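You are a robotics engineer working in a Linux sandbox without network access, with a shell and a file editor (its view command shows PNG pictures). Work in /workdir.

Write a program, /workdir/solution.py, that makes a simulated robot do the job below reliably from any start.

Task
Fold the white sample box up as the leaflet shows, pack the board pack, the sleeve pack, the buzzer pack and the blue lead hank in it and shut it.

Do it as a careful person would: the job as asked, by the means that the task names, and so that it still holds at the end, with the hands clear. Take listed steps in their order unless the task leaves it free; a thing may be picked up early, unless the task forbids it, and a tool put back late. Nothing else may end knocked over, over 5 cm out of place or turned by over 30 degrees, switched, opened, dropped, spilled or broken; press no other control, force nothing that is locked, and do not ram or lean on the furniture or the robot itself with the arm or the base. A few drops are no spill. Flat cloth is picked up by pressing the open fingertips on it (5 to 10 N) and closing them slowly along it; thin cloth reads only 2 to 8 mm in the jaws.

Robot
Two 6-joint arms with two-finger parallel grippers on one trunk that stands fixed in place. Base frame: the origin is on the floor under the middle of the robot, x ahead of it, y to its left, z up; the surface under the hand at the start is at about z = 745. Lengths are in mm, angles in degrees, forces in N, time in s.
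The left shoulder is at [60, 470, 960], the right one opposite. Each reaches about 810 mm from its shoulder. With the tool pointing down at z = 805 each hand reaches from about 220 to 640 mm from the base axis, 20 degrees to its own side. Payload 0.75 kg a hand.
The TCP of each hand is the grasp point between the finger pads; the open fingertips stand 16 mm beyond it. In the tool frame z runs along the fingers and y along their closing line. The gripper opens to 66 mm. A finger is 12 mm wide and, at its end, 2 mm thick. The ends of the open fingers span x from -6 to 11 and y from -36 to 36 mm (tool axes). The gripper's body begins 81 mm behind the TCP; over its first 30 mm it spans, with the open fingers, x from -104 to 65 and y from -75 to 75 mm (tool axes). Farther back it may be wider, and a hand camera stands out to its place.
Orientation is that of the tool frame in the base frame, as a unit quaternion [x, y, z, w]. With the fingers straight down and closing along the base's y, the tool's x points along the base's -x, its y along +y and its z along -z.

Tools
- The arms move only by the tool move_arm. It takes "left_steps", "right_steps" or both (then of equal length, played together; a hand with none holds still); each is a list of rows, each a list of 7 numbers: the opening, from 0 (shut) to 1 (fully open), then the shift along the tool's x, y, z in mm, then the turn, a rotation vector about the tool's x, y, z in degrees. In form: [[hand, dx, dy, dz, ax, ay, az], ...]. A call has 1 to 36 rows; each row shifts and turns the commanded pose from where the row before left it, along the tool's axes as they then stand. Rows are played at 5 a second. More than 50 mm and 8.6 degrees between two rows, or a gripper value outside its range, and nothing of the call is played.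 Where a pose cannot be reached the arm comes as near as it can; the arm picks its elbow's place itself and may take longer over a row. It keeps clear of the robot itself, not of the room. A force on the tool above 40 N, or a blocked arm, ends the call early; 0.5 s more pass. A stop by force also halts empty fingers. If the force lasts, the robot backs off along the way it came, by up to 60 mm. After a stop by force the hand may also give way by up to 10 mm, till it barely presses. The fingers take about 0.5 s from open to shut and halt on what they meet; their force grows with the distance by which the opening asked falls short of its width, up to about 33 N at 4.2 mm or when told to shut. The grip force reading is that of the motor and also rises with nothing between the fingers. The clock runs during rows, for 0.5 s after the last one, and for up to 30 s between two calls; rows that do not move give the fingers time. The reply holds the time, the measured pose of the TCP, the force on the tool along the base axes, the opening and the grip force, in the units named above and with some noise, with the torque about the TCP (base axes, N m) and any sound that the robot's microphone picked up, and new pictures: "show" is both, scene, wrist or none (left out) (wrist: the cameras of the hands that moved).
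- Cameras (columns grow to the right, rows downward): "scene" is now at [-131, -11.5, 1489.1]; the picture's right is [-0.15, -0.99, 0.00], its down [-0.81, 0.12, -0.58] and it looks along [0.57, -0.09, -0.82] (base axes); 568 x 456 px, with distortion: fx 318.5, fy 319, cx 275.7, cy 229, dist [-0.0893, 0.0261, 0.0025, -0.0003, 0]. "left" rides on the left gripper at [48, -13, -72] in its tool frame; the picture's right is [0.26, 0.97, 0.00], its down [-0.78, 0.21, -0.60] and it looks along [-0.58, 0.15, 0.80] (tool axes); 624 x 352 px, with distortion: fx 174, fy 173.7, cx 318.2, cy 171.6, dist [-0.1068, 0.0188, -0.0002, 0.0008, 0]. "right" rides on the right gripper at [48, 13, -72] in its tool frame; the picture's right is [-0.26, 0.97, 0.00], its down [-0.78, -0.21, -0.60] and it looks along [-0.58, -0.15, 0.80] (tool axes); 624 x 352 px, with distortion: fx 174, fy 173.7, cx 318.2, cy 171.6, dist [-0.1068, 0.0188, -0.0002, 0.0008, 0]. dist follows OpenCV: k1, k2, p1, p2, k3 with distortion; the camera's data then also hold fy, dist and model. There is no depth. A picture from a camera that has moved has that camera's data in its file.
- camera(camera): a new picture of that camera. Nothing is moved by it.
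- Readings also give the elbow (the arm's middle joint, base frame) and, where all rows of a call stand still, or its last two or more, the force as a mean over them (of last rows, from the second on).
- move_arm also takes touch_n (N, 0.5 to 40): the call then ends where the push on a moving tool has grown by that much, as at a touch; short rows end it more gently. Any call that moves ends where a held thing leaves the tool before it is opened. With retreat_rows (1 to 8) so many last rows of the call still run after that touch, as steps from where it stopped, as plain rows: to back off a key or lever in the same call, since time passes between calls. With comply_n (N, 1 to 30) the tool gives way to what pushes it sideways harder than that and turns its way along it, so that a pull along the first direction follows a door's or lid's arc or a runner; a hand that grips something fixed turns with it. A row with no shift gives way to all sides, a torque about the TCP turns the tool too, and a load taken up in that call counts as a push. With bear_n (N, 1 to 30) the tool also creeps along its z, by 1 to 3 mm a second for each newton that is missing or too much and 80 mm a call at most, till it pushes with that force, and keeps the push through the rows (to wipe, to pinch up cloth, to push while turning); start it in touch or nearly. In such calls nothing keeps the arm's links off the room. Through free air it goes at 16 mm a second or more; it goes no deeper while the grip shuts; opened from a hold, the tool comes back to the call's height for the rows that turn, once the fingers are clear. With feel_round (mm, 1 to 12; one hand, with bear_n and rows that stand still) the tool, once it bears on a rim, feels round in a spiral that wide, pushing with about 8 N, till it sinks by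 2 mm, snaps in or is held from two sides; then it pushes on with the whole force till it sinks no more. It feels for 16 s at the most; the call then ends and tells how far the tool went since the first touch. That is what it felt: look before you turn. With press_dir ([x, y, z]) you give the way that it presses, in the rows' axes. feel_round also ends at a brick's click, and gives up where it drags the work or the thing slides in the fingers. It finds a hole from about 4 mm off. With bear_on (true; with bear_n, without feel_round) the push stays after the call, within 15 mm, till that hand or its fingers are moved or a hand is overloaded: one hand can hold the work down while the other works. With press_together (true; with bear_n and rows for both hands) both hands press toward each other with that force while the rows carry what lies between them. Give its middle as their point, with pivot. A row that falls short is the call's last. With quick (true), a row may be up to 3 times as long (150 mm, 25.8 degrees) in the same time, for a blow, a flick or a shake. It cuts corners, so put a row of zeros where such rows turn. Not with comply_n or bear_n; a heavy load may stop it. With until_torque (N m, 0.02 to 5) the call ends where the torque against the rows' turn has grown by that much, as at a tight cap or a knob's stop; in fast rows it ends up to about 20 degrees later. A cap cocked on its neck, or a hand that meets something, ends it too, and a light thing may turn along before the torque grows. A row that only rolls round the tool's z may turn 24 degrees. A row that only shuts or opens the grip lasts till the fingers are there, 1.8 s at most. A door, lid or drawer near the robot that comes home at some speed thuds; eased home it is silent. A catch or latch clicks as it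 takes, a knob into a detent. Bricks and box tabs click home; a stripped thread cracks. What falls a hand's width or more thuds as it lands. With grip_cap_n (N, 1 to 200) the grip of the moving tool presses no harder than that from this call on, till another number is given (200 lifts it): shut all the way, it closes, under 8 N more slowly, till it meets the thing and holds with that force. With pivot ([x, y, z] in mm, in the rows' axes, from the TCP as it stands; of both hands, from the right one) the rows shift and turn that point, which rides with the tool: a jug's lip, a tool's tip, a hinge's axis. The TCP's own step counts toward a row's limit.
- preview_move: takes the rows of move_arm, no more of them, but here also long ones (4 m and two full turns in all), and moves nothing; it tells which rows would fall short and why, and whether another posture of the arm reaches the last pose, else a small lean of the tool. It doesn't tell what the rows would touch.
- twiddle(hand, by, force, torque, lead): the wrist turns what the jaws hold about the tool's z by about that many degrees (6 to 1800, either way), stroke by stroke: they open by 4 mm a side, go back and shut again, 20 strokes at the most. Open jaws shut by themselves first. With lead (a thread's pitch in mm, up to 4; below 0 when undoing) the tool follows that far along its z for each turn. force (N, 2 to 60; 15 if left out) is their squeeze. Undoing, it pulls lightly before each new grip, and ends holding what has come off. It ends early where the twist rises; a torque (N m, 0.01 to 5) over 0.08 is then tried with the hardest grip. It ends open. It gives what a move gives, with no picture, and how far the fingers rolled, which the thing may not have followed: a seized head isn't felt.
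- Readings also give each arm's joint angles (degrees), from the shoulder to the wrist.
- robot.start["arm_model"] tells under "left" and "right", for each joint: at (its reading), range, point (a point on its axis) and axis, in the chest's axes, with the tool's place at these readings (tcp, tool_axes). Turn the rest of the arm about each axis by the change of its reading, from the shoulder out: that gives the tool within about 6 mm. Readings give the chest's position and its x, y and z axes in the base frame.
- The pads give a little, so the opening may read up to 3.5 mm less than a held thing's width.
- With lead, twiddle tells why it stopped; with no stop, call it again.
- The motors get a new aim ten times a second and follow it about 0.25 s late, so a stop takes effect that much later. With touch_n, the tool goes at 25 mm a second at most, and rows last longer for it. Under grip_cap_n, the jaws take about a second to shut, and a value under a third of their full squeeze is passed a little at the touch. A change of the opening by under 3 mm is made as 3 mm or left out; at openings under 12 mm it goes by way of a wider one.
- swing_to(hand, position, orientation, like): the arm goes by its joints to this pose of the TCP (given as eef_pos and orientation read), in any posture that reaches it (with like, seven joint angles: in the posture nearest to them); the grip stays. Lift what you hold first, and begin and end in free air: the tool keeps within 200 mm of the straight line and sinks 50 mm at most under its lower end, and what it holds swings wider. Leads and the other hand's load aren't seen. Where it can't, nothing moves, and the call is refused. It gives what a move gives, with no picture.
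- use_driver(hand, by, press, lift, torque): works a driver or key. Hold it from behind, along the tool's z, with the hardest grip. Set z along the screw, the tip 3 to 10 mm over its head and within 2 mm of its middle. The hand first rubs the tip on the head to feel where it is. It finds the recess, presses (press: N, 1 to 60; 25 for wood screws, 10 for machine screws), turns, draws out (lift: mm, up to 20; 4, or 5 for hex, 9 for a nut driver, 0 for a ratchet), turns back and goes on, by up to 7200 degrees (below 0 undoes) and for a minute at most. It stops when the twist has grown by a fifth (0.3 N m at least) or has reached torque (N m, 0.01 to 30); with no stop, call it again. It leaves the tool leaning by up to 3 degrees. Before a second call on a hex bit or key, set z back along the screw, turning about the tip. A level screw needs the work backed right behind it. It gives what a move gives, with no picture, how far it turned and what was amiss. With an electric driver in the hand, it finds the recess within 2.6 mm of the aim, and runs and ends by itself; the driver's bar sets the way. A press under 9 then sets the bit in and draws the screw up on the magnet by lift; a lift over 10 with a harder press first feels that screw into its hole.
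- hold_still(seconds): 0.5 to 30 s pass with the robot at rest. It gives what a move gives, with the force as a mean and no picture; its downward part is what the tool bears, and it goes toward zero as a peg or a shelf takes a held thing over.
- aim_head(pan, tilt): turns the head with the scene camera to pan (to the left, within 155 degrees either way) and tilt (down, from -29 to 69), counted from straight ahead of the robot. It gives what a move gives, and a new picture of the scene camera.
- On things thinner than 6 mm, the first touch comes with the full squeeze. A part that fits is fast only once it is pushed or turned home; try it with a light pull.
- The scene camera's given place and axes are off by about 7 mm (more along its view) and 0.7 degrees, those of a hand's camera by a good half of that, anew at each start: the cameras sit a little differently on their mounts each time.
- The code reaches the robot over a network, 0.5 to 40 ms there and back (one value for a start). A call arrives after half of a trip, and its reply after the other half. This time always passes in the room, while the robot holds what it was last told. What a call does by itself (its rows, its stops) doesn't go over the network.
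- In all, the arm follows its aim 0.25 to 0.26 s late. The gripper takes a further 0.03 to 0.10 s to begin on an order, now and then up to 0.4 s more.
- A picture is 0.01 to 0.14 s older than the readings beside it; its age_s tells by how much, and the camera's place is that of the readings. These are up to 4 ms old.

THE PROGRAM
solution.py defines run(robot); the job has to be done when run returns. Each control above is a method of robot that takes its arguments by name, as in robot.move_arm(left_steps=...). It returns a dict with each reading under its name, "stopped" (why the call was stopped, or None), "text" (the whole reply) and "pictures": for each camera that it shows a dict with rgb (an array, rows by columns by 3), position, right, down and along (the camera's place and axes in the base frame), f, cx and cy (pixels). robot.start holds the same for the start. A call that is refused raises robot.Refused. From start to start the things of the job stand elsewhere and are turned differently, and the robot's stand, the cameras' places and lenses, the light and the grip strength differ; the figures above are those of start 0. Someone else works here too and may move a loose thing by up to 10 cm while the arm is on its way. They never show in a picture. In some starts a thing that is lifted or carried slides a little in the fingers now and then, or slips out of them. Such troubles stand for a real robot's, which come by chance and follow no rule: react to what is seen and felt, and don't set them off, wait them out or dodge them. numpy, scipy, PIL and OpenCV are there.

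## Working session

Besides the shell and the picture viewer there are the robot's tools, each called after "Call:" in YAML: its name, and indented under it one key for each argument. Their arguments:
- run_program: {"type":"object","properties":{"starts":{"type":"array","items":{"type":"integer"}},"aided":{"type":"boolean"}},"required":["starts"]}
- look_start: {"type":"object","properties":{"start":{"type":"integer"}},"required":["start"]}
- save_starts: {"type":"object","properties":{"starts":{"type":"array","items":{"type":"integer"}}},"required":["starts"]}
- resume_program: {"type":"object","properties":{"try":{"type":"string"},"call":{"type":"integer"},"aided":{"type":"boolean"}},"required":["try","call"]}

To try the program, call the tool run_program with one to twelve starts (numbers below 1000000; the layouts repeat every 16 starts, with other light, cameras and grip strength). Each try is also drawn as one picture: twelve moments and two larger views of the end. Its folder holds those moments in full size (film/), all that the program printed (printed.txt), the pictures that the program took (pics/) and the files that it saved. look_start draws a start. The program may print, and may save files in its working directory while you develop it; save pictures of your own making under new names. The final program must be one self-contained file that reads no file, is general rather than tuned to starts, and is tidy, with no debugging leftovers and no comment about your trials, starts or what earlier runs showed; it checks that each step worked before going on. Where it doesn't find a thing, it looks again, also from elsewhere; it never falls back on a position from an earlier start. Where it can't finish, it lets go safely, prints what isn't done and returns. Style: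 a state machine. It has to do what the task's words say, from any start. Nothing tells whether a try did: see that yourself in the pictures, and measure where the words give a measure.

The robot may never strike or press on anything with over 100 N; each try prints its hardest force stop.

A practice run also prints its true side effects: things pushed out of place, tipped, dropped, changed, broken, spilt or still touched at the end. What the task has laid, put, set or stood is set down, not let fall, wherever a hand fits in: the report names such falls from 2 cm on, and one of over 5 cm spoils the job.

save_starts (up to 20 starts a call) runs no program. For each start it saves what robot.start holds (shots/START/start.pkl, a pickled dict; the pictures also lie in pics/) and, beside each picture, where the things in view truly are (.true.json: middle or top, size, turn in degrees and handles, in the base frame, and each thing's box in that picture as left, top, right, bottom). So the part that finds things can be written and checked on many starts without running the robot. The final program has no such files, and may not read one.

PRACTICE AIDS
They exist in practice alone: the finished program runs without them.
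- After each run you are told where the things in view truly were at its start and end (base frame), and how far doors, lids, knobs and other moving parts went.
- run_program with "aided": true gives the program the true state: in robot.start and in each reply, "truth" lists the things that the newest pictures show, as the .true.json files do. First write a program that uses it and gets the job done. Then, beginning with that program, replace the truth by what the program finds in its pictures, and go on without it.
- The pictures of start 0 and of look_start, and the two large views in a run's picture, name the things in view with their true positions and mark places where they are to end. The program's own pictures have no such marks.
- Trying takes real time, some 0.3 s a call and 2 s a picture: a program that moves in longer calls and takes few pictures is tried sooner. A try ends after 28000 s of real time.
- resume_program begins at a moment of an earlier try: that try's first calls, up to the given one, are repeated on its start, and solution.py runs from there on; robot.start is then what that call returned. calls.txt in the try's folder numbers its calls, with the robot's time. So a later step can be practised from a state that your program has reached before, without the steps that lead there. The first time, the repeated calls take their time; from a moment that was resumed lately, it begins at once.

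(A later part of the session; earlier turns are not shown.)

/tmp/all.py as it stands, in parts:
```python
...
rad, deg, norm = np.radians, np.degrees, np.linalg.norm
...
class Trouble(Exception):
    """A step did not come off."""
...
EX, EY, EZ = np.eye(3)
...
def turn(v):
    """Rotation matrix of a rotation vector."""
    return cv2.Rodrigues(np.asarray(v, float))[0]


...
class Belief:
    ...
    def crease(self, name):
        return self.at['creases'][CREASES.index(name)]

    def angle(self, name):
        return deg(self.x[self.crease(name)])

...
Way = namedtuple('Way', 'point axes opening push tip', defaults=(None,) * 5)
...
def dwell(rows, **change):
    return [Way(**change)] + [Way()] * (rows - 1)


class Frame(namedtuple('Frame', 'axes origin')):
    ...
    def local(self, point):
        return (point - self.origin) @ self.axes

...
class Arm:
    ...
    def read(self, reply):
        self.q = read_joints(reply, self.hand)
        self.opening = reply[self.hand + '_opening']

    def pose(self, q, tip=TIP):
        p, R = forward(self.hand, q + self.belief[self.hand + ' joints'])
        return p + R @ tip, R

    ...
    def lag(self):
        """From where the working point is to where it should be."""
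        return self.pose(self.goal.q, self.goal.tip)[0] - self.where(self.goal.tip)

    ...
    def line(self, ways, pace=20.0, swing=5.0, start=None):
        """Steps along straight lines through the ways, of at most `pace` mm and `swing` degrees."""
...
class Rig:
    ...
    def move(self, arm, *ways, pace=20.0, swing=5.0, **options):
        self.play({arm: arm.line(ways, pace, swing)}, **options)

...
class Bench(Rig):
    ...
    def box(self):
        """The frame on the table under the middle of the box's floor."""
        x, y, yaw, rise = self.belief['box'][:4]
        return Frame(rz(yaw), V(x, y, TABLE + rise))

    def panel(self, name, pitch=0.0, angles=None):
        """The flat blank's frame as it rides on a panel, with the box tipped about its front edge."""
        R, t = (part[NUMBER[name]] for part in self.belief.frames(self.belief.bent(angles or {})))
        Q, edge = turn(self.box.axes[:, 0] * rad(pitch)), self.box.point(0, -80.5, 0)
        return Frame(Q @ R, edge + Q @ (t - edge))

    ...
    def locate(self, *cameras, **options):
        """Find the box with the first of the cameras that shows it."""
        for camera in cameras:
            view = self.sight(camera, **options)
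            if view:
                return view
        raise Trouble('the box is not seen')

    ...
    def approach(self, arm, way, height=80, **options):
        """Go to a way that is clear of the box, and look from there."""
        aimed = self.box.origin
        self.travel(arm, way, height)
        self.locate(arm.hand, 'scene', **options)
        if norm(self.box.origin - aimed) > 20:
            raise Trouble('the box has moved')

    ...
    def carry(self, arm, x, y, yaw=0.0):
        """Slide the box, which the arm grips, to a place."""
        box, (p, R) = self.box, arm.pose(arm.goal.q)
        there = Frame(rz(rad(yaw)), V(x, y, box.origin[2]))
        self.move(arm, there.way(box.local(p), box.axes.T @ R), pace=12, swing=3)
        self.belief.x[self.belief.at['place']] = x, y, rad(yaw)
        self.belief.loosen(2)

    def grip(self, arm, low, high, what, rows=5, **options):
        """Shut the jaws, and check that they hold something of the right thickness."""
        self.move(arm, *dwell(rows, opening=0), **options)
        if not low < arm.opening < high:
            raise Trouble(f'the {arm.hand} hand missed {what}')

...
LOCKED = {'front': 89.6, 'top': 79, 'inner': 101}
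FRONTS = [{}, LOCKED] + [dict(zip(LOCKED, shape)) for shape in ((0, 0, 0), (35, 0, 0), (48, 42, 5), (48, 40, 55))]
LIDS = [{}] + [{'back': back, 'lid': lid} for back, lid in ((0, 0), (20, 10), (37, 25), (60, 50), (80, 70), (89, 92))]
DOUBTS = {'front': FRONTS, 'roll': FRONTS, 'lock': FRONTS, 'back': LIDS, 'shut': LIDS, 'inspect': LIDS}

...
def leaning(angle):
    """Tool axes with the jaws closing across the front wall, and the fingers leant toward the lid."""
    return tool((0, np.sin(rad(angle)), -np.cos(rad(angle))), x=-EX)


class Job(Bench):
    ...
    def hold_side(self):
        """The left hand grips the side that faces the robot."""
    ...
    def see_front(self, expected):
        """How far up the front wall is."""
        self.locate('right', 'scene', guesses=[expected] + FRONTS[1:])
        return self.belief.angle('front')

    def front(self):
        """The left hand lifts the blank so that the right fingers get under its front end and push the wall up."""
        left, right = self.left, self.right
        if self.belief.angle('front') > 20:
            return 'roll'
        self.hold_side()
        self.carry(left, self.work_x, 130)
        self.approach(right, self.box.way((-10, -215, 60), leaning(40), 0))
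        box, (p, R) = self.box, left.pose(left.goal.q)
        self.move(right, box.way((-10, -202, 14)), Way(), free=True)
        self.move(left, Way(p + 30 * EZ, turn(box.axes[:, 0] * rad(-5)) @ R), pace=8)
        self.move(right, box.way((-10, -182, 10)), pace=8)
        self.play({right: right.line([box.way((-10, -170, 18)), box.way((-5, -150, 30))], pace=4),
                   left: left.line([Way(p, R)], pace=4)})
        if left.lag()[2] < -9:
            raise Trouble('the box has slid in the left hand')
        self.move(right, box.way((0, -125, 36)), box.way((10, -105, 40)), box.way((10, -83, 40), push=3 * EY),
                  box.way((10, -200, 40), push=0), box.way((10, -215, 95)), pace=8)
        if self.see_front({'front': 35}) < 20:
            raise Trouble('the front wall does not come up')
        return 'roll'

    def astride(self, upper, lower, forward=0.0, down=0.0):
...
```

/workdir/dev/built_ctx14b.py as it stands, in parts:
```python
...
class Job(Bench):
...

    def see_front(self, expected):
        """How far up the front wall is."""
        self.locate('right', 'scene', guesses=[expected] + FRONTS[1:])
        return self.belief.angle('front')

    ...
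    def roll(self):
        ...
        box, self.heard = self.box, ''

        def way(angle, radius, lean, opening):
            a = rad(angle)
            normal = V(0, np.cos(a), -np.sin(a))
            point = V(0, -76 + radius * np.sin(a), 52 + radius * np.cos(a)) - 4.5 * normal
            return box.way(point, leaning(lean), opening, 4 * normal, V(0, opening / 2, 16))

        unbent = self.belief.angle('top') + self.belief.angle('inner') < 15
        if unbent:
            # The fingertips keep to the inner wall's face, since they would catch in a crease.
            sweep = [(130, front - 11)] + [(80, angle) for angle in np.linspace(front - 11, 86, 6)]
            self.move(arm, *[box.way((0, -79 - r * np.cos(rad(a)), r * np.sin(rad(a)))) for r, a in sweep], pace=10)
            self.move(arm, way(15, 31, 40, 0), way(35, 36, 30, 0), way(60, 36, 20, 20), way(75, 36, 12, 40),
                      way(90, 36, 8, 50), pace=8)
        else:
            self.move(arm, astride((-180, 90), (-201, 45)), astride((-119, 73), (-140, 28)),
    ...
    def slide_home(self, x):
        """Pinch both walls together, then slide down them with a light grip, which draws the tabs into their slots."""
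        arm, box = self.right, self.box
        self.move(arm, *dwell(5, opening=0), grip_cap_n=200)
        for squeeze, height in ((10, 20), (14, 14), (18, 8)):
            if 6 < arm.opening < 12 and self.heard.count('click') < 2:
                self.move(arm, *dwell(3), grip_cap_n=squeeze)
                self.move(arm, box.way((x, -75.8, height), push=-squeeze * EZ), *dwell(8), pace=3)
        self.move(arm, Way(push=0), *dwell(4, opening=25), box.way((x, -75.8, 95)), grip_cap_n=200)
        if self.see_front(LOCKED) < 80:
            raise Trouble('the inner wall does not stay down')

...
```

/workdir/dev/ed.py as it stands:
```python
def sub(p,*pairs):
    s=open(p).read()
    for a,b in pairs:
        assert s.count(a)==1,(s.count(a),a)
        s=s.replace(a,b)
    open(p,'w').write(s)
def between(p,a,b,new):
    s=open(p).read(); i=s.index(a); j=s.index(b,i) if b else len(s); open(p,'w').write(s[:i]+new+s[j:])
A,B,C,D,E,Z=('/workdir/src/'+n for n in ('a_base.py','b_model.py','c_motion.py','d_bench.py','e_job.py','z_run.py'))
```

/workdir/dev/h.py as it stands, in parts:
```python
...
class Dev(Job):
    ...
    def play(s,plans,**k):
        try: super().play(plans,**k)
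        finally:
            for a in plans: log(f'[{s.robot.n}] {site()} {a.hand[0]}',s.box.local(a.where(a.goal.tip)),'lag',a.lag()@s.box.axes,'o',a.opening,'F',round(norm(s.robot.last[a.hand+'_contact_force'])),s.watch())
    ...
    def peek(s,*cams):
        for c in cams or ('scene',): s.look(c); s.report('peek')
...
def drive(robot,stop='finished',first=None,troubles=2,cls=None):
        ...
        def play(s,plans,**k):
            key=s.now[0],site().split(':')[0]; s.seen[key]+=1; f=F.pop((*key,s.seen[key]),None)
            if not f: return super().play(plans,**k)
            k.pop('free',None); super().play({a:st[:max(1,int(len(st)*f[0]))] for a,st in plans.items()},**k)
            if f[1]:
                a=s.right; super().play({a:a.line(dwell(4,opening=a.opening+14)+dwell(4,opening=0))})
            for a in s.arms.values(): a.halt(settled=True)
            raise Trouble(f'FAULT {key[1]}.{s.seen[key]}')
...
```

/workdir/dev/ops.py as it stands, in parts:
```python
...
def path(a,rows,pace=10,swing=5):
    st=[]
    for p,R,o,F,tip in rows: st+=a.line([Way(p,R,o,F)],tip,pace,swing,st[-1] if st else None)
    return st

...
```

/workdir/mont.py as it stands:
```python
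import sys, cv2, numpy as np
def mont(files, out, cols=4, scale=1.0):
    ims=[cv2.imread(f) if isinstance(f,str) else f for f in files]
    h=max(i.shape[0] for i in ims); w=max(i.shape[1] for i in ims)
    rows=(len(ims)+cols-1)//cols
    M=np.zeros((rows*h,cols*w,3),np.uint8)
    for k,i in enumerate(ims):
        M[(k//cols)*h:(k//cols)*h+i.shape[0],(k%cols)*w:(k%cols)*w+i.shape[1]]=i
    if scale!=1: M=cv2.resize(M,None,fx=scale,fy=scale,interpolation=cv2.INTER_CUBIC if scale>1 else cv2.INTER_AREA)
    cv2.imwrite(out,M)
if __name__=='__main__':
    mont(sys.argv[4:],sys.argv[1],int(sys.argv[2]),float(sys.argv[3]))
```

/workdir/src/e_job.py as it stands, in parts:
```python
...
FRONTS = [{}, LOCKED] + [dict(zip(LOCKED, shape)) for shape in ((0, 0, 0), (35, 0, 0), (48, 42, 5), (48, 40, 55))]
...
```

```bash
cd /workdir && cp -r src /tmp/src_ctx14b && python3 - <<'E'
import sys; sys.path.insert(0,'dev')
from ed import *
sub(E,('''FRONTS = [{}, LOCKED] + [dict(zip(LOCKED, shape)) for shape in ((0, 0, 0), (35, 0, 0), (48, 42, 5), (48, 40, 55))]
''','''FRONTS = [{}, LOCKED] + [dict(zip(LOCKED, shape)) for shape in (
    (0, 0, 0), (35, 0, 0), (48, 42, 5), (48, 40, 55), (0, 30, 0), (0, 65, 0))]
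'''),
('''    def front(self):
        """The left hand lifts the blank so that the right fingers get under its front end and push the wall up."""
        left, right = self.left, self.right
        if self.belief.angle('front') > 20:
            return 'roll'
        self.hold_side()
        self.carry(left, self.work_x, 130)
        self.approach(right, self.box.way((-10, -215, 60), leaning(40), 0))
        box, (p, R) = self.box, left.pose(left.goal.q)
        self.move(right, box.way((-10, -202, 14)), Way(), free=True)
        self.move(left, Way(p + 30 * EZ, turn(box.axes[:, 0] * rad(-5)) @ R), pace=8)
        self.move(right, box.way((-10, -182, 10)), pace=8)
        self.play({right: right.line([box.way((-10, -170, 18)), box.way((-5, -150, 30))], pace=4),
                   left: left.line([Way(p, R)], pace=4)})
        if left.lag()[2] < -9:
            raise Trouble('the box has slid in the left hand')
        self.move(right, box.way((0, -125, 36)), box.way((10, -105, 40)), box.way((10, -83, 40), push=3 * EY),
                  box.way((10, -200, 40), push=0), box.way((10, -215, 95)), pace=8)
        if self.see_front({'front': 35}) < 20:
            raise Trouble('the front wall does not come up')
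        return 'roll'
''','''    def scoop_front(self):
        """The left hand lifts the blank so that the right fingers get under its front end and push the wall up.

        At first the fingers keep to the arc of the end, since a push along the card would buckle it at a crease.
        """
        left, right = self.left, self.right
        self.approach(right, self.box.way((-10, -215, 60), leaning(40), 0))
        box, (p, R) = self.box, left.pose(left.goal.q)
        self.move(right, box.way((-10, -204, 14)), Way(), free=True)
        self.move(left, Way(p + 45 * EZ, turn(box.axes[:, 0] * rad(-5)) @ R), pace=8)
        self.move(right, box.way((-10, -171, 9)), pace=8)
        self.play({right: right.line([box.way((-10, -165, 21))], pace=2.5), left: left.line([Way(p, R)], pace=4)})
        if left.lag()[2] < -9:
            raise Trouble('the box has slid in the left hand')
        self.move(right, box.way((-10, -156, 35)), box.way((-5, -140, 42)), box.way((0, -122, 42)),
                  box.way((10, -105, 40)), box.way((10, -83, 40), push=3 * EY), box.way((10, -200, 40), push=0),
                  box.way((10, -215, 95)), pace=8)
        return {'front': 35}

    def draw_front(self):
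        """Grip an inner wall that stands up from the flat front wall, and draw both upright."""
        arm, front, top, inner = self.right, *map(self.belief.angle, LOCKED)

        def way(k, off=0.0, opening=None):
            angles = {'front': front + (88 - front) * k, 'top': top * (1 - k), 'inner': inner * (1 - k)}
            lean = np.clip(90 - sum(angles.values()), -30, 45)
            point = self.box.local(self.panel('inner', angles=angles).point(0, -165, 0))
            return self.box.way(point - off * leaning(lean)[:, 2], leaning(lean), opening)

        self.approach(arm, way(0, 60, 44))
        self.move(arm, way(0), pace=12)
        self.grip(arm, 0.8, 5, 'the inner wall', grip_cap_n=200)
        self.move(arm, *[way(k) for k in np.linspace(0, 1, 19)], *dwell(5), *[way(k) for k in (0.8, 0.6, 0.4)], pace=8)
        self.move(arm, *dwell(4, opening=50), way(0.4, 50), self.box.way((10, -215, 115), leaning(40), 0), pace=12)
        return {'front': 35}

    def front(self):
        front, top, inner = map(self.belief.angle, LOCKED)
        if front < 20:
            self.hold_side()
            self.carry(self.left, self.work_x, 130)
            if self.see_front((self.draw_front if top + inner > 22 else self.scoop_front)()) < 20:
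                raise Trouble('the front wall does not come up')
        return 'roll'
'''))
E
cat > dev/stub_front2.py <<'E'
import sys; sys.path.insert(0,'/workdir/dev')
from h import *
WATCH[:]=['front','top','inner']
class B(Dev):
    first=[1]
    def scoop_front(s):
        if not s.first: return super().scoop_front()
        s.first.pop()
        left,right=s.left,s.right
        s.approach(right,s.box.way((-10,-215,60),leaning(40),0))
        box,(p,R)=s.box,left.pose(left.goal.q)
        s.move(right,box.way((-10,-202,14)),Way(),free=True)
        s.move(left,Way(p+22*EZ,turn(box.axes[:,0]*rad(-5))@R),pace=8)
        s.move(right,box.way((-10,-182,9)),pace=8)
        s.play({right:right.line([box.way((-10,-168,12)),box.way((-5,-150,22))],pace=4),left:left.line([Way(p,R)],pace=8)})
        s.move(right,box.way((0,-125,36)),box.way((10,-105,40)),box.way((10,-83,40),push=3*EY),box.way((10,-200,40),push=0),box.way((10,-215,95)),pace=8)
        return {'front':35}
def run(robot):
    drive(robot,stop='back',troubles=3,cls=B)
E
cp dev/stub_front2.py solution.py
```

```text
(no output)
```

Call:
resume_program:
  try: "101_start710014"
  call: 162
  aided: true

```text
start 710014: the program ran to its end; ended at 578 s after 74 calls; force stops 0; side effects: kit box left side is still touched; picture: runs/103_start710014/film.png
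truly, at the start (base frame, mm): white sample box middle [408.0, 213.0, 746.0], turned 19.0 degrees; board pack middle [346.0, -65.0, 755.0], turned 40.0 degrees; white sample box inside top [407.0, 214.0, 748.0], turned 19.0 degrees; sleeve pack middle [315.0, -219.0, 754.0], turned 60.0 degrees; buzzer pack middle [470.0, -30.0, 754.0], turned -132.0 degrees; blue lead hank middle [409.0, -230.0, 755.0], turned -105.0 degrees; white sample box left front ear middle [336.0, 77.0, 746.0], turned to -0.0 degrees (shut 90.0, open 0.0); white sample box left side middle [301.0, 176.0, 746.0], turned to -0.0 degrees (shut 90.0, open 0.0); white sample box front wall middle [441.0, 113.0, 746.0], turned to -0.0 degrees (shut 90.0, open 0.0); white sample box wall top middle [451.0, 86.0, 746.0], turned to -0.0 degrees (shut 90.0, open 0.0); white sample box inner wall middle [460.0, 59.0, 746.0], turned to -0.0 degrees (shut 90.0, open 0.0); white sample box left back ear middle [268.0, 275.0, 746.0], turned to 0.0 degrees (shut 90.0, open 0.0); white sample box back wall middle [374.0, 312.0, 746.0], turned to -0.0 degrees (shut 90.0, open 0.0); white sample box right front ear middle [548.0, 149.0, 746.0], turned to -0.0 degrees (shut 90.0, open 0.0); white sample box right side middle [514.0, 249.0, 746.0], turned to -0.0 degrees (shut 90.0, open 0.0); white sample box left lid wing middle [244.0, 376.0, 746.0], turned to 0.0 degrees (shut 90.0, open 0.0)
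truly, at the end (base frame, mm): white sample box middle [382.0, 27.0, 746.0], turned 2.0 degrees; board pack middle [345.0, -311.0, 755.0], turned 1.0 degrees; white sample box inside top [382.0, 29.0, 748.0], turned 2.0 degrees; sleeve pack middle [315.0, -219.0, 754.0], turned 60.0 degrees; buzzer pack middle [437.0, -320.0, 754.0], turned -180.0 degrees; blue lead hank middle [409.0, -230.0, 755.0], turned -105.0 degrees; white sample box left side middle [296.0, 24.0, 772.0], turned to 89.7 degrees (shut 90.0, open 0.0); white sample box left back ear middle [322.0, 103.0, 772.0], turned to 86.1 degrees (shut 90.0, open 0.0); white sample box wall top middle [385.0, -49.0, 798.0], turned to 80.2 degrees (shut 90.0, open 0.0); white sample box inner wall middle [385.0, -45.0, 774.0], turned to 98.8 degrees (shut 90.0, open 0.0); white sample box front wall middle [385.0, -52.0, 772.0], turned to 89.5 degrees (shut 90.0, open 0.0); white sample box left front ear middle [327.0, -51.0, 772.0], turned to 89.6 degrees (shut 90.0, open 0.0); white sample box back wall middle [379.0, 132.0, 747.0], turned to 0.1 degrees (shut 90.0, open 0.0); white sample box right side middle [469.0, 29.0, 772.0], turned to 90.0 degrees (shut 90.0, open 0.0); white sample box right back ear middle [438.0, 106.0, 772.0], turned to 86.4 degrees (shut 90.0, open 0.0); white sample box left lid wing middle [275.0, 231.0, 747.0], turned to 0.8 degrees (shut 90.0, open 0.0)
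truly, parts that move: white sample box left front ear turns from 90 (shut) to 0 (open) degrees: -0 at the start, -0 to 90.1 on the way, 89.6 at the end; white sample box left side turns from 90 (shut) to 0 (open) degrees: -0 at the start, -0 to 90.5 on the way, 89.7 at the end; white sample box front wall turns from 90 (shut) to 0 (open) degrees: -0 at the start, -0.1 to 90.6 on the way, 89.5 at the end; white sample box wall top turns from 90 (shut) to 0 (open) degrees: -0 at the start, -0 to 97.6 on the way, 80.2 at the end; white sample box inner wall turns from 90 (shut) to 0 (open) degrees: -0 at the start, -3.8 to 110.1 on the way, 98.8 at the end; white sample box left back ear turns from 90 (shut) to 0 (open) degrees: 0 at the start, 0 to 86.3 on the way, 86.1 at the end; white sample box back wall turns from 90 (shut) to 0 (open) degrees: -0 at the start, -0.3 to 1.1 on the way, 0.1 at the end; white sample box right front ear turns from 90 (shut) to 0 (open) degrees: -0 at the start, -0 to 90.2 on the way, 89.6 at the end
TROUBLE in front call 176: the front wall does not come up [1496]
TROUBLE in roll call 203: the inner wall does not stay down [1540, 1553]
ended at back t 578 calls 236 real 96
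```

```bash
cd /workdir && grep -v "peek\|hold_side\|carry\|park\|let_go" $(ls -d runs/*/ | tail -1)log.txt | tr -s ' ' | cut -c1-150
```

```text
[169] front:1495 r [ -8.9 -213.5 60.5] lag [-1.1 -1.5 -0.5] o 0.0 F 6 
[170] front:1495 SEE right (134, 6) [380.5 130.6 0.4] err [ 2.9 -1.1 0. ] lfe=87/84
[171] front:1495 r [ -9.1 -202.9 13.9] lag [-0.9 0.9 0.1] o 0.0 F 14 
[172] front:1495 l [-88.2 28.3 48.7] lag [-0.6 -0.3 -0.7] o 1.8 F 14 
[173] front:1495 r [ -10.9 -182.3 8.5] lag [0.9 0.3 0.5] o 0.0 F 15 
[174] front:1495 r [ 0.5 -156. 19.9] lag [-5.5 6. 2.1] o 0.0 F 22 fw=13 top=20 in=14
[174] front:1495 l [-88.1 31.6 26.5] lag [-0.8 -3.6 -0.6] o 2.0 F 20 fw=13 top=20 in=14
[175] front:1495 r [ 9.9 -213.7 96.4] lag [ 0.1 -1.3 -1.4] o 0.0 F 17 fw=31 top=20 in=1
[176] front:1495 SEE right (138, 2) [381.6 128.8 0.8] err [ 2. -3.1 -0.4] fw=5/31 top=68/20 in=2/1
TROUBLE in front call 176: the front wall does not come up [1496]
[186] step:1834 SEE scene (319, 5) [380. 129.5 0.3] err [ 0.3 -2.5 -0.3] fw=33/30 top=8/20 in=9/1
== front: call 187 t=488
== roll: call 188 t=489
[195] roll:1513 r [ -0.4 -206.2 94.8] lag [0.4 1.2 0.2] o 0.0 F 13 fw=29 top=20 in=1
[196] roll:1513 SEE right (204, 4) [383.2 22.2 0.5] err [ 2. -5.3 -0.3] fw=34/29 top=12/20 in=6/1
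[197] roll:1530 r [ 1.5 -67.3 76.7] lag [ -1.5 -4.2 -16.2] o 50.2 F 10 fw=87 top=7 in=-4
[198] roll:1532 r [ 0.5 -50.8 65.2] lag [ -0.5 -10.2 -18.2] o 47.3 F 24 fw=91 top=35 in=5
[199] roll:1535 r [ 0.6 -74.7 21.8] lag [-0.6 7.2 5.7] o 43.6 F 24 fw=66 top=22 in=1
[200] roll:1538 r [ 1.7 -75.7 18.9] lag [-1.7 -0.1 -3.9] o 2.0 F 21 fw=88 top=11 in=-3
[201] slide_home:1546 r [ 1.3 -76. 18.9] lag [-1.3 0.2 -3.9] o 2.0 F 20 fw=88 top=10 in=-3
[202] slide_home:1551 r [ 0.3 -77.8 93.5] lag [-0.3 2. 1.5] o 25.0 F 8 fw=72 top=21 in=1
[203] slide_home:1552 SEE right (55, 12) [383.3 24.7 0.9] err [ 1.5 -3.3 -0.5] fw=54/72 top=41/21 in=55/1
TROUBLE in roll call 203: the inner wall does not stay down [1540, 1553]
[213] step:1834 SEE scene (313, 7) [381.3 40.8 0.6] fw=49/48 top=11/20 in=10/1
== roll: call 214 t=538
[222] roll:1513 r [ -2.5 -205.5 94.7] lag [2.5 0.5 0.3] o 0.0 F 13 fw=48 top=20 in=1
[223] roll:1513 SEE right (113, 9) [382.9 25.9 0.5] err [ 2. -0.7 -0.3] fw=47/48 top=11/20 in=11/1 lbe=87/86 lfe=86/87
[224] roll:1530 r [ -3.2 -69.6 62.7] lag [ 3.2 -1.9 -2.2] o 50.0 F 12 fw=90 top=30 in=5
[225] roll:1532 r [ -3.3 -58.6 48.1] lag [ 3.3 -2.4 -1.1] o 45.9 F 23 fw=90 top=77 in=10
[226] roll:1535 r [ -2.7 -69. 28.9] lag [ 2.7 1.5 -1.4] o 43.0 F 23 fw=90 top=98 in=38
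[227] roll:1538 r [ 2.1 -74.6 25.6] lag [ -2.1 -1.2 -10.6] o 11.3 F 13 fw=90 top=70 in=104
[228] slide_home:1546 r [ 2.5 -76. 25.5] lag [ -2.5 0.2 -10.5] o 8.3 F 9 fw=90 top=70 in=110
[229] slide_home:1549 r [ 2.5 -76. 25.5] lag [ -2.5 0.2 -10.5] o 8.6 F 12 fw=90 top=70 in=110
[230] slide_home:1550 r [ 2.4 -76.8 24.6] lag [-2.4 1. -4.6] o 8.8 F 15 fw=90 top=76 in=104
[231] slide_home:1549 r [ 2.4 -76.9 24.6] lag [-2.4 1.1 -4.6] o 8.8 F 14 fw=90 top=77 in=104
 HEARD 232 click, click
[232] slide_home:1550 r [ 2.8 -76.7 22. ] lag [-2.8 0.9 -8. ] o 8.8 F 21 fw=90 top=81 in=100
[233] slide_home:1551 r [ 1.8 -77.9 94.9] lag [-1.8 2.1 0.1] o 24.7 F 9 fw=90 top=80 in=99
[234] slide_home:1552 SEE right (90, 0) [383. 23.7 1.3] err [ 0.4 -3.5 -0.4] fw=91/90 top=78/80 in=101/99 lbe=87/86
== lock: call 235 t=577
== back: call 236 t=578
```

```bash
cd /workdir && python3 - <<'E'
import sys; sys.path.insert(0,'dev')
from ed import *
sub(E,('''    def see_front(self, expected):
        """How far up the front wall is."""
        self.locate('right', 'scene', guesses=[expected] + FRONTS[1:])
''','''    def see_front(self, expected, *cameras):
        """How far up the front wall is."""
        self.locate(*cameras, guesses=[expected] + FRONTS[1:])
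'''),
("if self.see_front(LOCKED) < 80:","if self.see_front(LOCKED, 'right', 'scene') < 80:"),
('''                  box.way((10, -215, 95)), pace=8)
        return {'front': 35}
''','''                  box.way((10, -215, 95)), pace=8)
'''),
('''pace=12)
        return {'front': 35}
''','''pace=12)
'''),
('''            if self.see_front((self.draw_front if top + inner > 22 else self.scoop_front)()) < 20:
''','''            (self.draw_front if top + inner > 22 else self.scoop_front)()
            if self.see_front({'front': 35}, 'scene', 'right') < 20:
'''),
("self.belief.angle('top') + self.belief.angle('inner') < 15","self.belief.angle('top') + self.belief.angle('inner') < 30"))
s=open('dev/stub_front2.py').read()
s=s.replace("box.way((-10,-168,12)),box.way((-5,-150,22))","box.way((-10,-165,9)),box.way((-5,-145,12))").replace("box.way((0,-125,36)),box.way((10,-105,40))","box.way((0,-130,20)),box.way((10,-105,30))").replace("        return {'front':35}\n","")
open('dev/stub_front2.py','w').write(s)
E
cp dev/stub_front2.py solution.py
```

```text
(no output)
```

Call:
resume_program:
  try: "101_start710014"
  call: 162
  aided: true

```text
start 710014: the program ran to its end; ended at 501 s after 31 calls; force stops 0; side effects: kit box left side is still touched; picture: runs/104_start710014/film.png
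truly, at the start (base frame, mm): white sample box middle [408.0, 213.0, 746.0], turned 19.0 degrees; board pack middle [346.0, -65.0, 755.0], turned 40.0 degrees; white sample box inside top [407.0, 214.0, 748.0], turned 19.0 degrees; sleeve pack middle [315.0, -219.0, 754.0], turned 60.0 degrees; buzzer pack middle [470.0, -30.0, 754.0], turned -132.0 degrees; blue lead hank middle [409.0, -230.0, 755.0], turned -105.0 degrees; white sample box left front ear middle [336.0, 77.0, 746.0], turned to -0.0 degrees (shut 90.0, open 0.0); white sample box left side middle [301.0, 176.0, 746.0], turned to -0.0 degrees (shut 90.0, open 0.0); white sample box front wall middle [441.0, 113.0, 746.0], turned to -0.0 degrees (shut 90.0, open 0.0); white sample box wall top middle [451.0, 86.0, 746.0], turned to -0.0 degrees (shut 90.0, open 0.0); white sample box inner wall middle [460.0, 59.0, 746.0], turned to -0.0 degrees (shut 90.0, open 0.0); white sample box left back ear middle [268.0, 275.0, 746.0], turned to 0.0 degrees (shut 90.0, open 0.0); white sample box back wall middle [374.0, 312.0, 746.0], turned to -0.0 degrees (shut 90.0, open 0.0); white sample box right front ear middle [548.0, 149.0, 746.0], turned to -0.0 degrees (shut 90.0, open 0.0); white sample box right side middle [514.0, 249.0, 746.0], turned to -0.0 degrees (shut 90.0, open 0.0); white sample box left lid wing middle [244.0, 376.0, 746.0], turned to 0.0 degrees (shut 90.0, open 0.0)
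truly, at the end (base frame, mm): white sample box middle [379.0, 25.0, 746.0], turned 1.0 degrees; board pack middle [345.0, -311.0, 755.0], turned 1.0 degrees; white sample box inside top [379.0, 27.0, 748.0], turned 1.0 degrees; sleeve pack middle [315.0, -219.0, 754.0], turned 60.0 degrees; buzzer pack middle [437.0, -320.0, 754.0], turned -180.0 degrees; blue lead hank middle [409.0, -230.0, 755.0], turned -105.0 degrees; white sample box left side middle [293.0, 23.0, 772.0], turned to 89.6 degrees (shut 90.0, open 0.0); white sample box left back ear middle [320.0, 102.0, 772.0], turned to 86.1 degrees (shut 90.0, open 0.0); white sample box wall top middle [381.0, -51.0, 798.0], turned to 79.1 degrees (shut 90.0, open 0.0); white sample box inner wall middle [381.0, -47.0, 774.0], turned to 100.0 degrees (shut 90.0, open 0.0); white sample box front wall middle [381.0, -54.0, 772.0], turned to 89.6 degrees (shut 90.0, open 0.0); white sample box left front ear middle [323.0, -52.0, 772.0], turned to 89.6 degrees (shut 90.0, open 0.0); white sample box back wall middle [377.0, 130.0, 747.0], turned to 0.0 degrees (shut 90.0, open 0.0); white sample box right side middle [466.0, 27.0, 772.0], turned to 90.2 degrees (shut 90.0, open 0.0); white sample box right back ear middle [436.0, 104.0, 772.0], turned to 86.4 degrees (shut 90.0, open 0.0); white sample box left lid wing middle [274.0, 231.0, 747.0], turned to 0.2 degrees (shut 90.0, open 0.0)
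truly, parts that move: white sample box left front ear turns from 90 (shut) to 0 (open) degrees: -0 at the start, -0 to 89.7 on the way, 89.6 at the end; white sample box left side turns from 90 (shut) to 0 (open) degrees: -0 at the start, -0 to 90.8 on the way, 89.6 at the end; white sample box front wall turns from 90 (shut) to 0 (open) degrees: -0 at the start, -0.1 to 90.1 on the way, 89.6 at the end; white sample box wall top turns from 90 (shut) to 0 (open) degrees: -0 at the start, -0 to 92.2 on the way, 79.1 at the end; white sample box inner wall turns from 90 (shut) to 0 (open) degrees: -0 at the start, -0 to 112.4 on the way, 100 at the end; white sample box left back ear turns from 90 (shut) to 0 (open) degrees: 0 at the start, 0 to 86.3 on the way, 86.1 at the end; white sample box back wall turns from 90 (shut) to 0 (open) degrees: -0 at the start, -0.1 to 1.4 on the way, 0 at the end; white sample box right front ear turns from 90 (shut) to 0 (open) degrees: -0 at the start, -0 to 89.7 on the way, 89.6 at the end
ended at back t 501 calls 193 real 44
```

```bash
cd /workdir && grep -v "peek\|hold_side\|carry\|park\|let_go" $(ls -d runs/*/ | tail -1)log.txt | tr -s ' ' | cut -c1-150
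```

```text
[169] front:1493 r [ -9.6 -213.6 60.3] lag [-0.4 -1.4 -0.3] o 0.0 F 5 
[170] front:1493 SEE right (133, 7) [380.7 130. 0.4] err [ 2.8 -0.8 -0.3] lfe=87/84
[171] front:1493 r [ -9.6 -203.1 14.7] lag [-0.4 1.1 -0.7] o 0.0 F 14 
[172] front:1493 l [-88.2 28.7 48.7] lag [-0.9 -0.1 -0.7] o 1.8 F 15 
[173] front:1493 r [ -10. -182.2 8.3] lag [0. 0.2 0.7] o 0.0 F 15 
[174] front:1493 r [ 1.8 -150.5 10.8] lag [-6.8 5.5 1.2] o 0.0 F 21 fw=10 top=26 in=14
[174] front:1493 l [-88.5 33.1 25.6] lag [-0.6 -4.5 0.4] o 2.0 F 21 fw=10 top=26 in=14
[175] front:1493 r [ 10.2 -213.4 95.1] lag [-0.2 -1.6 -0.1] o 0.0 F 17 fw=25 top=22 in=1
[176] front:1494 SEE scene (245, 5) [380.1 129.6 0.3] err [ 0.8 -1.5 -0.6] fw=30/25 top=8/22 in=9/1 lfe=87/84
== roll: call 177 t=471
[179] roll:1512 r [ 0.5 -204. 94.7] lag [-0.5 -1. 0.3] o 0.0 F 14 fw=25 top=22 in=1
[180] roll:1512 SEE right (170, 4) [380.5 21.7 0.6] err [ 2.2 -5.3 -0.5] fw=29/25 top=9/22 in=10/1
[181] roll:1525 r [ 0.4 -85.3 79.1] lag [-0.4 0.7 0.7] o 0.0 F 16 fw=74 top=30 in=3
[182] roll:1526 r [ -3.8 -40.8 52.8] lag [3.8 0.8 3.7] o 50.4 F 21 fw=78 top=92 in=11
[183] roll:1534 r [ -2.5 -73.3 23.1] lag [2.5 5.8 4.4] o 43.0 F 22 fw=88 top=79 in=73
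[184] roll:1537 r [ 3.2 -73.7 20.3] lag [-3.2 -2.1 -5.3] o 8.3 F 21 fw=90 top=68 in=112
[185] slide_home:1545 r [ 3.1 -73.8 20.4] lag [-3.1 -2. -5.4] o 8.1 F 20 fw=90 top=68 in=112
[186] slide_home:1548 r [ 3.1 -73.8 20.4] lag [-3.1 -2. -5.4] o 8.6 F 21 fw=90 top=68 in=112
[187] slide_home:1549 r [ 1.5 -75.5 20. ] lag [-1.5 -0.3 0. ] o 8.6 F 16 fw=90 top=70 in=111
[188] slide_home:1548 r [ 1.5 -75.6 20. ] lag [-1.5 -0.2 0. ] o 8.6 F 12 fw=90 top=70 in=110
 HEARD 189 click, click
[189] slide_home:1549 r [ 1.9 -75.4 18.1] lag [-1.9 -0.4 -4.1] o 8.8 F 21 fw=90 top=80 in=100
[190] slide_home:1550 r [ 1.7 -76.2 94.9] lag [-1.7 0.4 0.1] o 24.5 F 9 fw=90 top=79 in=100
[191] slide_home:1551 SEE right (86, 0) [380.5 21.3 0.7] err [ 1.1 -3.7 -0.5] fw=89/90 top=80/79 in=101/100
== lock: call 192 t=500
== back: call 193 t=501
```

```bash
cd /workdir && cat > dev/stub_front3.py <<'E'
import sys; sys.path.insert(0,'/workdir/dev')
from h import *
WATCH[:]=['left side','left front ear','front','top','inner']
class B(Dev):
    first=[1]
    def scoop_front(s):
        if s.first:
            s.first.pop(); p,R=s.left.pose(s.left.goal.q); Q=turn(s.box.axes[:,1]*rad(5)); c=s.box.point(-86.5,0,1.5)
            s.move(s.left,Way(c+Q@(p-c),Q@R),pace=3); s.peek('scene')
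            super().scoop_front()
            s.move(s.left,Way(p,R),pace=3)
        else: super().scoop_front()
def run(robot):
    drive(robot,stop='back',troubles=3,cls=B)
E
cp dev/stub_front3.py solution.py
```

```text
(no output)
```

Call:
resume_program:
  try: "101_start710014"
  call: 162
  aided: true

```text
start 710014: the program ran to its end; ended at 508 s after 37 calls; force stops 0; side effects: kit box left side is still touched; picture: runs/105_start710014/film.png
truly, at the start (base frame, mm): white sample box middle [408.0, 213.0, 746.0], turned 19.0 degrees; board pack middle [346.0, -65.0, 755.0], turned 40.0 degrees; white sample box inside top [407.0, 214.0, 748.0], turned 19.0 degrees; sleeve pack middle [315.0, -219.0, 754.0], turned 60.0 degrees; buzzer pack middle [470.0, -30.0, 754.0], turned -132.0 degrees; blue lead hank middle [409.0, -230.0, 755.0], turned -105.0 degrees; white sample box left front ear middle [336.0, 77.0, 746.0], turned to -0.0 degrees (shut 90.0, open 0.0); white sample box left side middle [301.0, 176.0, 746.0], turned to -0.0 degrees (shut 90.0, open 0.0); white sample box front wall middle [441.0, 113.0, 746.0], turned to -0.0 degrees (shut 90.0, open 0.0); white sample box wall top middle [451.0, 86.0, 746.0], turned to -0.0 degrees (shut 90.0, open 0.0); white sample box inner wall middle [460.0, 59.0, 746.0], turned to -0.0 degrees (shut 90.0, open 0.0); white sample box left back ear middle [268.0, 275.0, 746.0], turned to 0.0 degrees (shut 90.0, open 0.0); white sample box back wall middle [374.0, 312.0, 746.0], turned to -0.0 degrees (shut 90.0, open 0.0); white sample box right front ear middle [548.0, 149.0, 746.0], turned to -0.0 degrees (shut 90.0, open 0.0); white sample box right side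 middle [514.0, 249.0, 746.0], turned to -0.0 degrees (shut 90.0, open 0.0); white sample box left lid wing middle [244.0, 376.0, 746.0], turned to 0.0 degrees (shut 90.0, open 0.0)
truly, at the end (base frame, mm): white sample box middle [378.0, 25.0, 746.0], turned 0.0 degrees; board pack middle [345.0, -311.0, 755.0], turned 1.0 degrees; white sample box inside top [378.0, 26.0, 748.0], turned 0.0 degrees; sleeve pack middle [315.0, -219.0, 754.0], turned 60.0 degrees; buzzer pack middle [437.0, -320.0, 754.0], turned -180.0 degrees; blue lead hank middle [409.0, -230.0, 755.0], turned -105.0 degrees; white sample box left side middle [291.0, 25.0, 772.0], turned to 89.6 degrees (shut 90.0, open 0.0); white sample box left back ear middle [320.0, 102.0, 772.0], turned to 86.2 degrees (shut 90.0, open 0.0); white sample box wall top middle [378.0, -51.0, 798.0], turned to 78.6 degrees (shut 90.0, open 0.0); white sample box inner wall middle [378.0, -47.0, 774.0], turned to 100.4 degrees (shut 90.0, open 0.0); white sample box front wall middle [378.0, -55.0, 772.0], turned to 89.6 degrees (shut 90.0, open 0.0); white sample box left front ear middle [321.0, -51.0, 772.0], turned to 89.6 degrees (shut 90.0, open 0.0); white sample box back wall middle [378.0, 130.0, 747.0], turned to 0.1 degrees (shut 90.0, open 0.0); white sample box right side middle [464.0, 25.0, 772.0], turned to 90.6 degrees (shut 90.0, open 0.0); white sample box right back ear middle [436.0, 102.0, 772.0], turned to 86.4 degrees (shut 90.0, open 0.0); white sample box left lid wing middle [276.0, 232.0, 747.0], turned to 0.2 degrees (shut 90.0, open 0.0)
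truly, parts that move: white sample box left front ear turns from 90 (shut) to 0 (open) degrees: -0 at the start, -0 to 89.9 on the way, 89.6 at the end; white sample box left side turns from 90 (shut) to 0 (open) degrees: -0 at the start, -0 to 92 on the way, 89.6 at the end; white sample box front wall turns from 90 (shut) to 0 (open) degrees: -0 at the start, -0.4 to 90.4 on the way, 89.6 at the end; white sample box wall top turns from 90 (shut) to 0 (open) degrees: -0 at the start, -0 to 88.2 on the way, 78.6 at the end; white sample box inner wall turns from 90 (shut) to 0 (open) degrees: -0 at the start, -0 to 112.2 on the way, 100.4 at the end; white sample box left back ear turns from 90 (shut) to 0 (open) degrees: 0 at the start, 0 to 86.3 on the way, 86.2 at the end; white sample box back wall turns from 90 (shut) to 0 (open) degrees: -0 at the start, -0.6 to 0.7 on the way, 0.1 at the end; white sample box right front ear turns from 90 (shut) to 0 (open) degrees: -0 at the start, -0 to 89.9 on the way, 89.6 at the end
ended at back t 508 calls 199 real 45
```

```bash
cd /workdir && grep -v "peek\|hold_side\|carry\|park\|let_go" $(ls -d runs/*/ | tail -1)log.txt | tr -s ' ' | cut -c1-150
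```

```text
[169] front:1493 l [-83.9 27.8 27.4] lag [-0.5 0.2 -1.4] o 2.0 F 13 ls=92 lfe=84
[171] scoop_front:1460 r [ -8.4 -213.6 61.8] lag [-1.6 -1.4 -1.8] o 0.0 F 6 ls=92 lfe=84
[172] scoop_front:1460 SEE right (107, 4) [383.8 129.1 0.5] err [ 2.9 -0.9 -0.2] ls=88/92 lfe=87/84
[173] scoop_front:1462 r [ -10.3 -204.3 14. ] lag [ 0.3 0.3 -0. ] o 0.0 F 13 ls=92 lfe=84
[174] scoop_front:1463 l [-89.4 30.3 71.3] lag [-0.5 -0.7 -0.4] o 1.8 F 15 ls=87 lfe=84
[175] scoop_front:1464 r [ -6.8 -175.3 7.5] lag [-3.2 4.3 1.5] o 0.0 F 17 ls=87 lfe=84
[176] scoop_front:1465 r [ -9.1 -168.3 16.3] lag [-0.9 3.3 4.7] o 0.0 F 10 ls=91 lfe=85 fw=16 top=10 in=9
[176] scoop_front:1465 l [-90.2 29.3 27.7] lag [ 0.3 0.3 -1.8] o 2.2 F 15 ls=91 lfe=85 fw=16 top=10 in=9
[178] scoop_front:1468 r [ 11.3 -214.8 95.2] lag [-1.3 -0.2 -0.2] o 0.0 F 16 ls=92 lfe=89 fw=36 top=1 in=1
[179] front:1493 l [-91.7 28.6 26.3] lag [-0.3 1.1 -0.3] o 1.8 F 14 ls=90 lfe=85 fw=36 top=1 in=1
[180] front:1494 SEE scene (253, 5) [380.5 128.1 0.3] err [ 1.7 -0.9 -0.4] fw=35/36 top=1/1 in=2/1 ls=88/90 lfe=87/85
== roll: call 181 t=475
[183] roll:1512 r [ 0.9 -204.1 93.8] lag [-0.9 -0.9 1.2] o 0.0 F 15 ls=90 lfe=85 fw=35 top=1 in=1
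[184] roll:1512 SEE right (184, 2) [380.5 22. 0.2] err [ 2.1 -5.4 -0.1] fw=37/35 top=-0/1 in=1/1 ls=89/90 lfe=87/85
[185] roll:1525 r [ 0.6 -87.2 79.3] lag [-0.6 2.6 0.5] o 0.0 F 16 ls=90 lfe=89 fw=82 top=4 in=3
[186] roll:1526 r [ -2. -41. 55.6] lag [2. 1. 0.9] o 49.9 F 20 ls=90 lfe=89 fw=79 top=88 in=12
[187] roll:1534 r [ -1.9 -73.4 24. ] lag [1.9 5.9 3.5] o 43.4 F 20 ls=90 lfe=90 fw=88 top=80 in=73
[188] roll:1537 r [ 1.9 -73.8 20.7] lag [-1.9 -2. -5.7] o 8.3 F 22 ls=90 lfe=90 fw=90 top=68 in=112
[189] slide_home:1545 r [ 1.7 -74. 20.7] lag [-1.7 -1.8 -5.7] o 8.3 F 19 ls=90 lfe=90 fw=90 top=68 in=112
[190] slide_home:1548 r [ 1.6 -74.1 20.7] lag [-1.6 -1.7 -5.7] o 8.6 F 18 ls=90 lfe=90 fw=90 top=68 in=112
[191] slide_home:1549 r [ 1. -74.8 20. ] lag [-1. -1. -0.] o 8.6 F 12 ls=90 lfe=90 fw=90 top=70 in=110
[192] slide_home:1548 r [ -0.9 -76.4 19.9] lag [0.9 0.6 0.1] o 8.6 F 13 ls=90 lfe=90 fw=90 top=71 in=110
[193] slide_home:1549 r [ -0.7 -75.9 19. ] lag [ 0.7 0.1 -5. ] o 8.6 F 20 ls=90 lfe=90 fw=90 top=78 in=103
[194] slide_home:1548 r [ -0.6 -75.8 18.8] lag [ 0.6 -0. -4.8] o 8.6 F 24 ls=90 lfe=90 fw=90 top=78 in=102
 HEARD 195 click, click
[195] slide_home:1549 r [ -0.4 -75.5 18.1] lag [ 0.4 -0.3 -10.1] o 8.6 F 26 ls=90 lfe=90 fw=90 top=80 in=101
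[196] slide_home:1550 r [ 0.8 -75.8 96.3] lag [-0.8 0. -1.3] o 25.6 F 7 ls=90 lfe=90 fw=90 top=79 in=100
[197] slide_home:1551 SEE right (83, 0) [379.2 21.1 -0.3] err [ 1. -3.9 -0.3] fw=89/90 top=80/79 in=101/100 ls=89/90 lfe=87/90
== lock: call 198 t=507
== back: call 199 t=508
```

```bash
cd /workdir && python3 - <<'E'
import sys; sys.path.insert(0,'dev')
from ed import *
sub(E,("box.way((-10, -171, 9))","box.way((-10, -174, 9))"),("box.way((-10, -165, 21))","box.way((-10, -167, 22))"),("box.way((-10, -156, 35))","box.way((-10, -157, 36))"))
s=open('dev/stub_front2.py').read()
s=s.replace("        left,right=s.left,s.right\n","""        left,right=s.left,s.right
        p0,R0=s.left.pose(s.left.goal.q); Q=turn(s.box.axes[:,1]*rad(6)); c=s.box.point(-86.5,0,1.5)
""").replace("left:left.line([Way(p,R)],pace=8)","left:left.line([Way(c+Q@(p-c),Q@R,push=-6*EZ)],pace=8)").replace("def run","        s.move(left,Way(p0,R0,push=0),pace=3)\ndef run").replace("box.way((-10,-168,12))","box.way((-10,-168,12))").replace("box.way((-10,-165,9)),box.way((-5,-145,12))","box.way((-10,-178,10)),box.way((-5,-150,22))").replace("box.way((0,-130,20)),box.way((10,-105,30))","box.way((0,-125,36)),box.way((10,-105,40))")
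open('dev/stub_front4.py','w').write(s)
E
cp dev/stub_front4.py solution.py; cat solution.py
```

```text
import sys; sys.path.insert(0,'/workdir/dev')
from h import *
WATCH[:]=['front','top','inner']
class B(Dev):
    first=[1]
    def scoop_front(s):
        if not s.first: return super().scoop_front()
        s.first.pop()
        left,right=s.left,s.right
        p0,R0=s.left.pose(s.left.goal.q); Q=turn(s.box.axes[:,1]*rad(6)); c=s.box.point(-86.5,0,1.5)
        s.approach(right,s.box.way((-10,-215,60),leaning(40),0))
        box,(p,R)=s.box,left.pose(left.goal.q)
        s.move(right,box.way((-10,-202,14)),Way(),free=True)
        s.move(left,Way(p+22*EZ,turn(box.axes[:,0]*rad(-5))@R),pace=8)
        s.move(right,box.way((-10,-182,9)),pace=8)
        s.play({right:right.line([box.way((-10,-178,10)),box.way((-5,-150,22))],pace=4),left:left.line([Way(c+Q@(p-c),Q@R,push=-6*EZ)],pace=8)})
        s.move(right,box.way((0,-125,36)),box.way((10,-105,40)),box.way((10,-83,40),push=3*EY),box.way((10,-200,40),push=0),box.way((10,-215,95)),pace=8)
        s.move(left,Way(p0,R0,push=0),pace=3)
def run(robot):
    drive(robot,stop='back',troubles=3,cls=B)
```

Call:
resume_program:
  try: "101_start710014"
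  call: 162
  aided: true

```text
start 710014: the program ran to its end; ended at 591 s after 92 calls; force stops 0; side effects: none; picture: runs/106_start710014/film.png
truly, at the start (base frame, mm): white sample box middle [408.0, 213.0, 746.0], turned 19.0 degrees; board pack middle [346.0, -65.0, 755.0], turned 40.0 degrees; white sample box inside top [407.0, 214.0, 748.0], turned 19.0 degrees; sleeve pack middle [315.0, -219.0, 754.0], turned 60.0 degrees; buzzer pack middle [470.0, -30.0, 754.0], turned -132.0 degrees; blue lead hank middle [409.0, -230.0, 755.0], turned -105.0 degrees; white sample box left front ear middle [336.0, 77.0, 746.0], turned to -0.0 degrees (shut 90.0, open 0.0); white sample box left side middle [301.0, 176.0, 746.0], turned to -0.0 degrees (shut 90.0, open 0.0); white sample box front wall middle [441.0, 113.0, 746.0], turned to -0.0 degrees (shut 90.0, open 0.0); white sample box wall top middle [451.0, 86.0, 746.0], turned to -0.0 degrees (shut 90.0, open 0.0); white sample box inner wall middle [460.0, 59.0, 746.0], turned to -0.0 degrees (shut 90.0, open 0.0); white sample box left back ear middle [268.0, 275.0, 746.0], turned to 0.0 degrees (shut 90.0, open 0.0); white sample box back wall middle [374.0, 312.0, 746.0], turned to -0.0 degrees (shut 90.0, open 0.0); white sample box right front ear middle [548.0, 149.0, 746.0], turned to -0.0 degrees (shut 90.0, open 0.0); white sample box right side middle [514.0, 249.0, 746.0], turned to -0.0 degrees (shut 90.0, open 0.0); white sample box left lid wing middle [244.0, 376.0, 746.0], turned to 0.0 degrees (shut 90.0, open 0.0)
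truly, at the end (base frame, mm): white sample box middle [379.0, 131.0, 747.0], turned 0.0 degrees; board pack middle [345.0, -311.0, 755.0], turned 1.0 degrees; white sample box inside top [379.0, 133.0, 748.0], turned 0.0 degrees; sleeve pack middle [315.0, -219.0, 754.0], turned 60.0 degrees; buzzer pack middle [437.0, -320.0, 754.0], turned -180.0 degrees; blue lead hank middle [409.0, -230.0, 755.0], turned -105.0 degrees; white sample box lid flap middle [377.0, 430.0, 747.0], turned to 0.1 degrees (shut 90.0, open 0.0); white sample box left lid wing middle [276.0, 338.0, 747.0], turned to 0.2 degrees (shut 90.0, open 0.0); white sample box lid middle [377.0, 335.0, 746.0], turned to 0.1 degrees (shut 90.0, open 0.0); white sample box left back ear middle [320.0, 208.0, 772.0], turned to 86.2 degrees (shut 90.0, open 0.0); white sample box right lid wing middle [479.0, 339.0, 747.0], turned to 0.7 degrees (shut 90.0, open 0.0); white sample box back wall middle [378.0, 236.0, 747.0], turned to -0.1 degrees (shut 90.0, open 0.0); white sample box right back ear middle [436.0, 209.0, 772.0], turned to 86.4 degrees (shut 90.0, open 0.0); white sample box left side middle [292.0, 130.0, 772.0], turned to 89.8 degrees (shut 90.0, open 0.0); white sample box right side middle [466.0, 132.0, 772.0], turned to 89.4 degrees (shut 90.0, open 0.0); leaflet middle [666.0, 284.0, 878.0], turned -83.0 degrees
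truly, parts that move: white sample box left front ear turns from 90 (shut) to 0 (open) degrees: -0 at the start, -0 to 84.6 on the way, 84.1 at the end; white sample box left side turns from 90 (shut) to 0 (open) degrees: -0 at the start, -0 to 91.9 on the way, 89.8 at the end; white sample box front wall turns from 90 (shut) to 0 (open) degrees: -0 at the start, -0.1 to 10.8 on the way, 0.2 at the end; white sample box wall top turns from 90 (shut) to 0 (open) degrees: -0 at the start, -0 to 60.7 on the way, 59.8 at the end; white sample box inner wall turns from 90 (shut) to 0 (open) degrees: -0 at the start, -0 to 14.4 on the way, 1.2 at the end; white sample box left back ear turns from 90 (shut) to 0 (open) degrees: 0 at the start, 0 to 86.3 on the way, 86.2 at the end; white sample box back wall turns from 90 (shut) to 0 (open) degrees: -0 at the start, -0.2 to 1.2 on the way, -0.1 at the end; white sample box right front ear turns from 90 (shut) to 0 (open) degrees: -0 at the start, -0 to 88.4 on the way, 88.3 at the end
TROUBLE in front call 177: the front wall does not come up [1495]
TROUBLE in front call 199: the right arm does not reach [381.  47. 832.] [1493, 1485, 828, 751]
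TROUBLE in front call 221: the right arm does not reach [381.  47. 832.] [1493, 1485, 828, 751]
TROUBLE in front call 243: the right arm does not reach [380.  47. 832.] [1493, 1485, 828, 751]
ended at front t 591 calls 254 real 88
```

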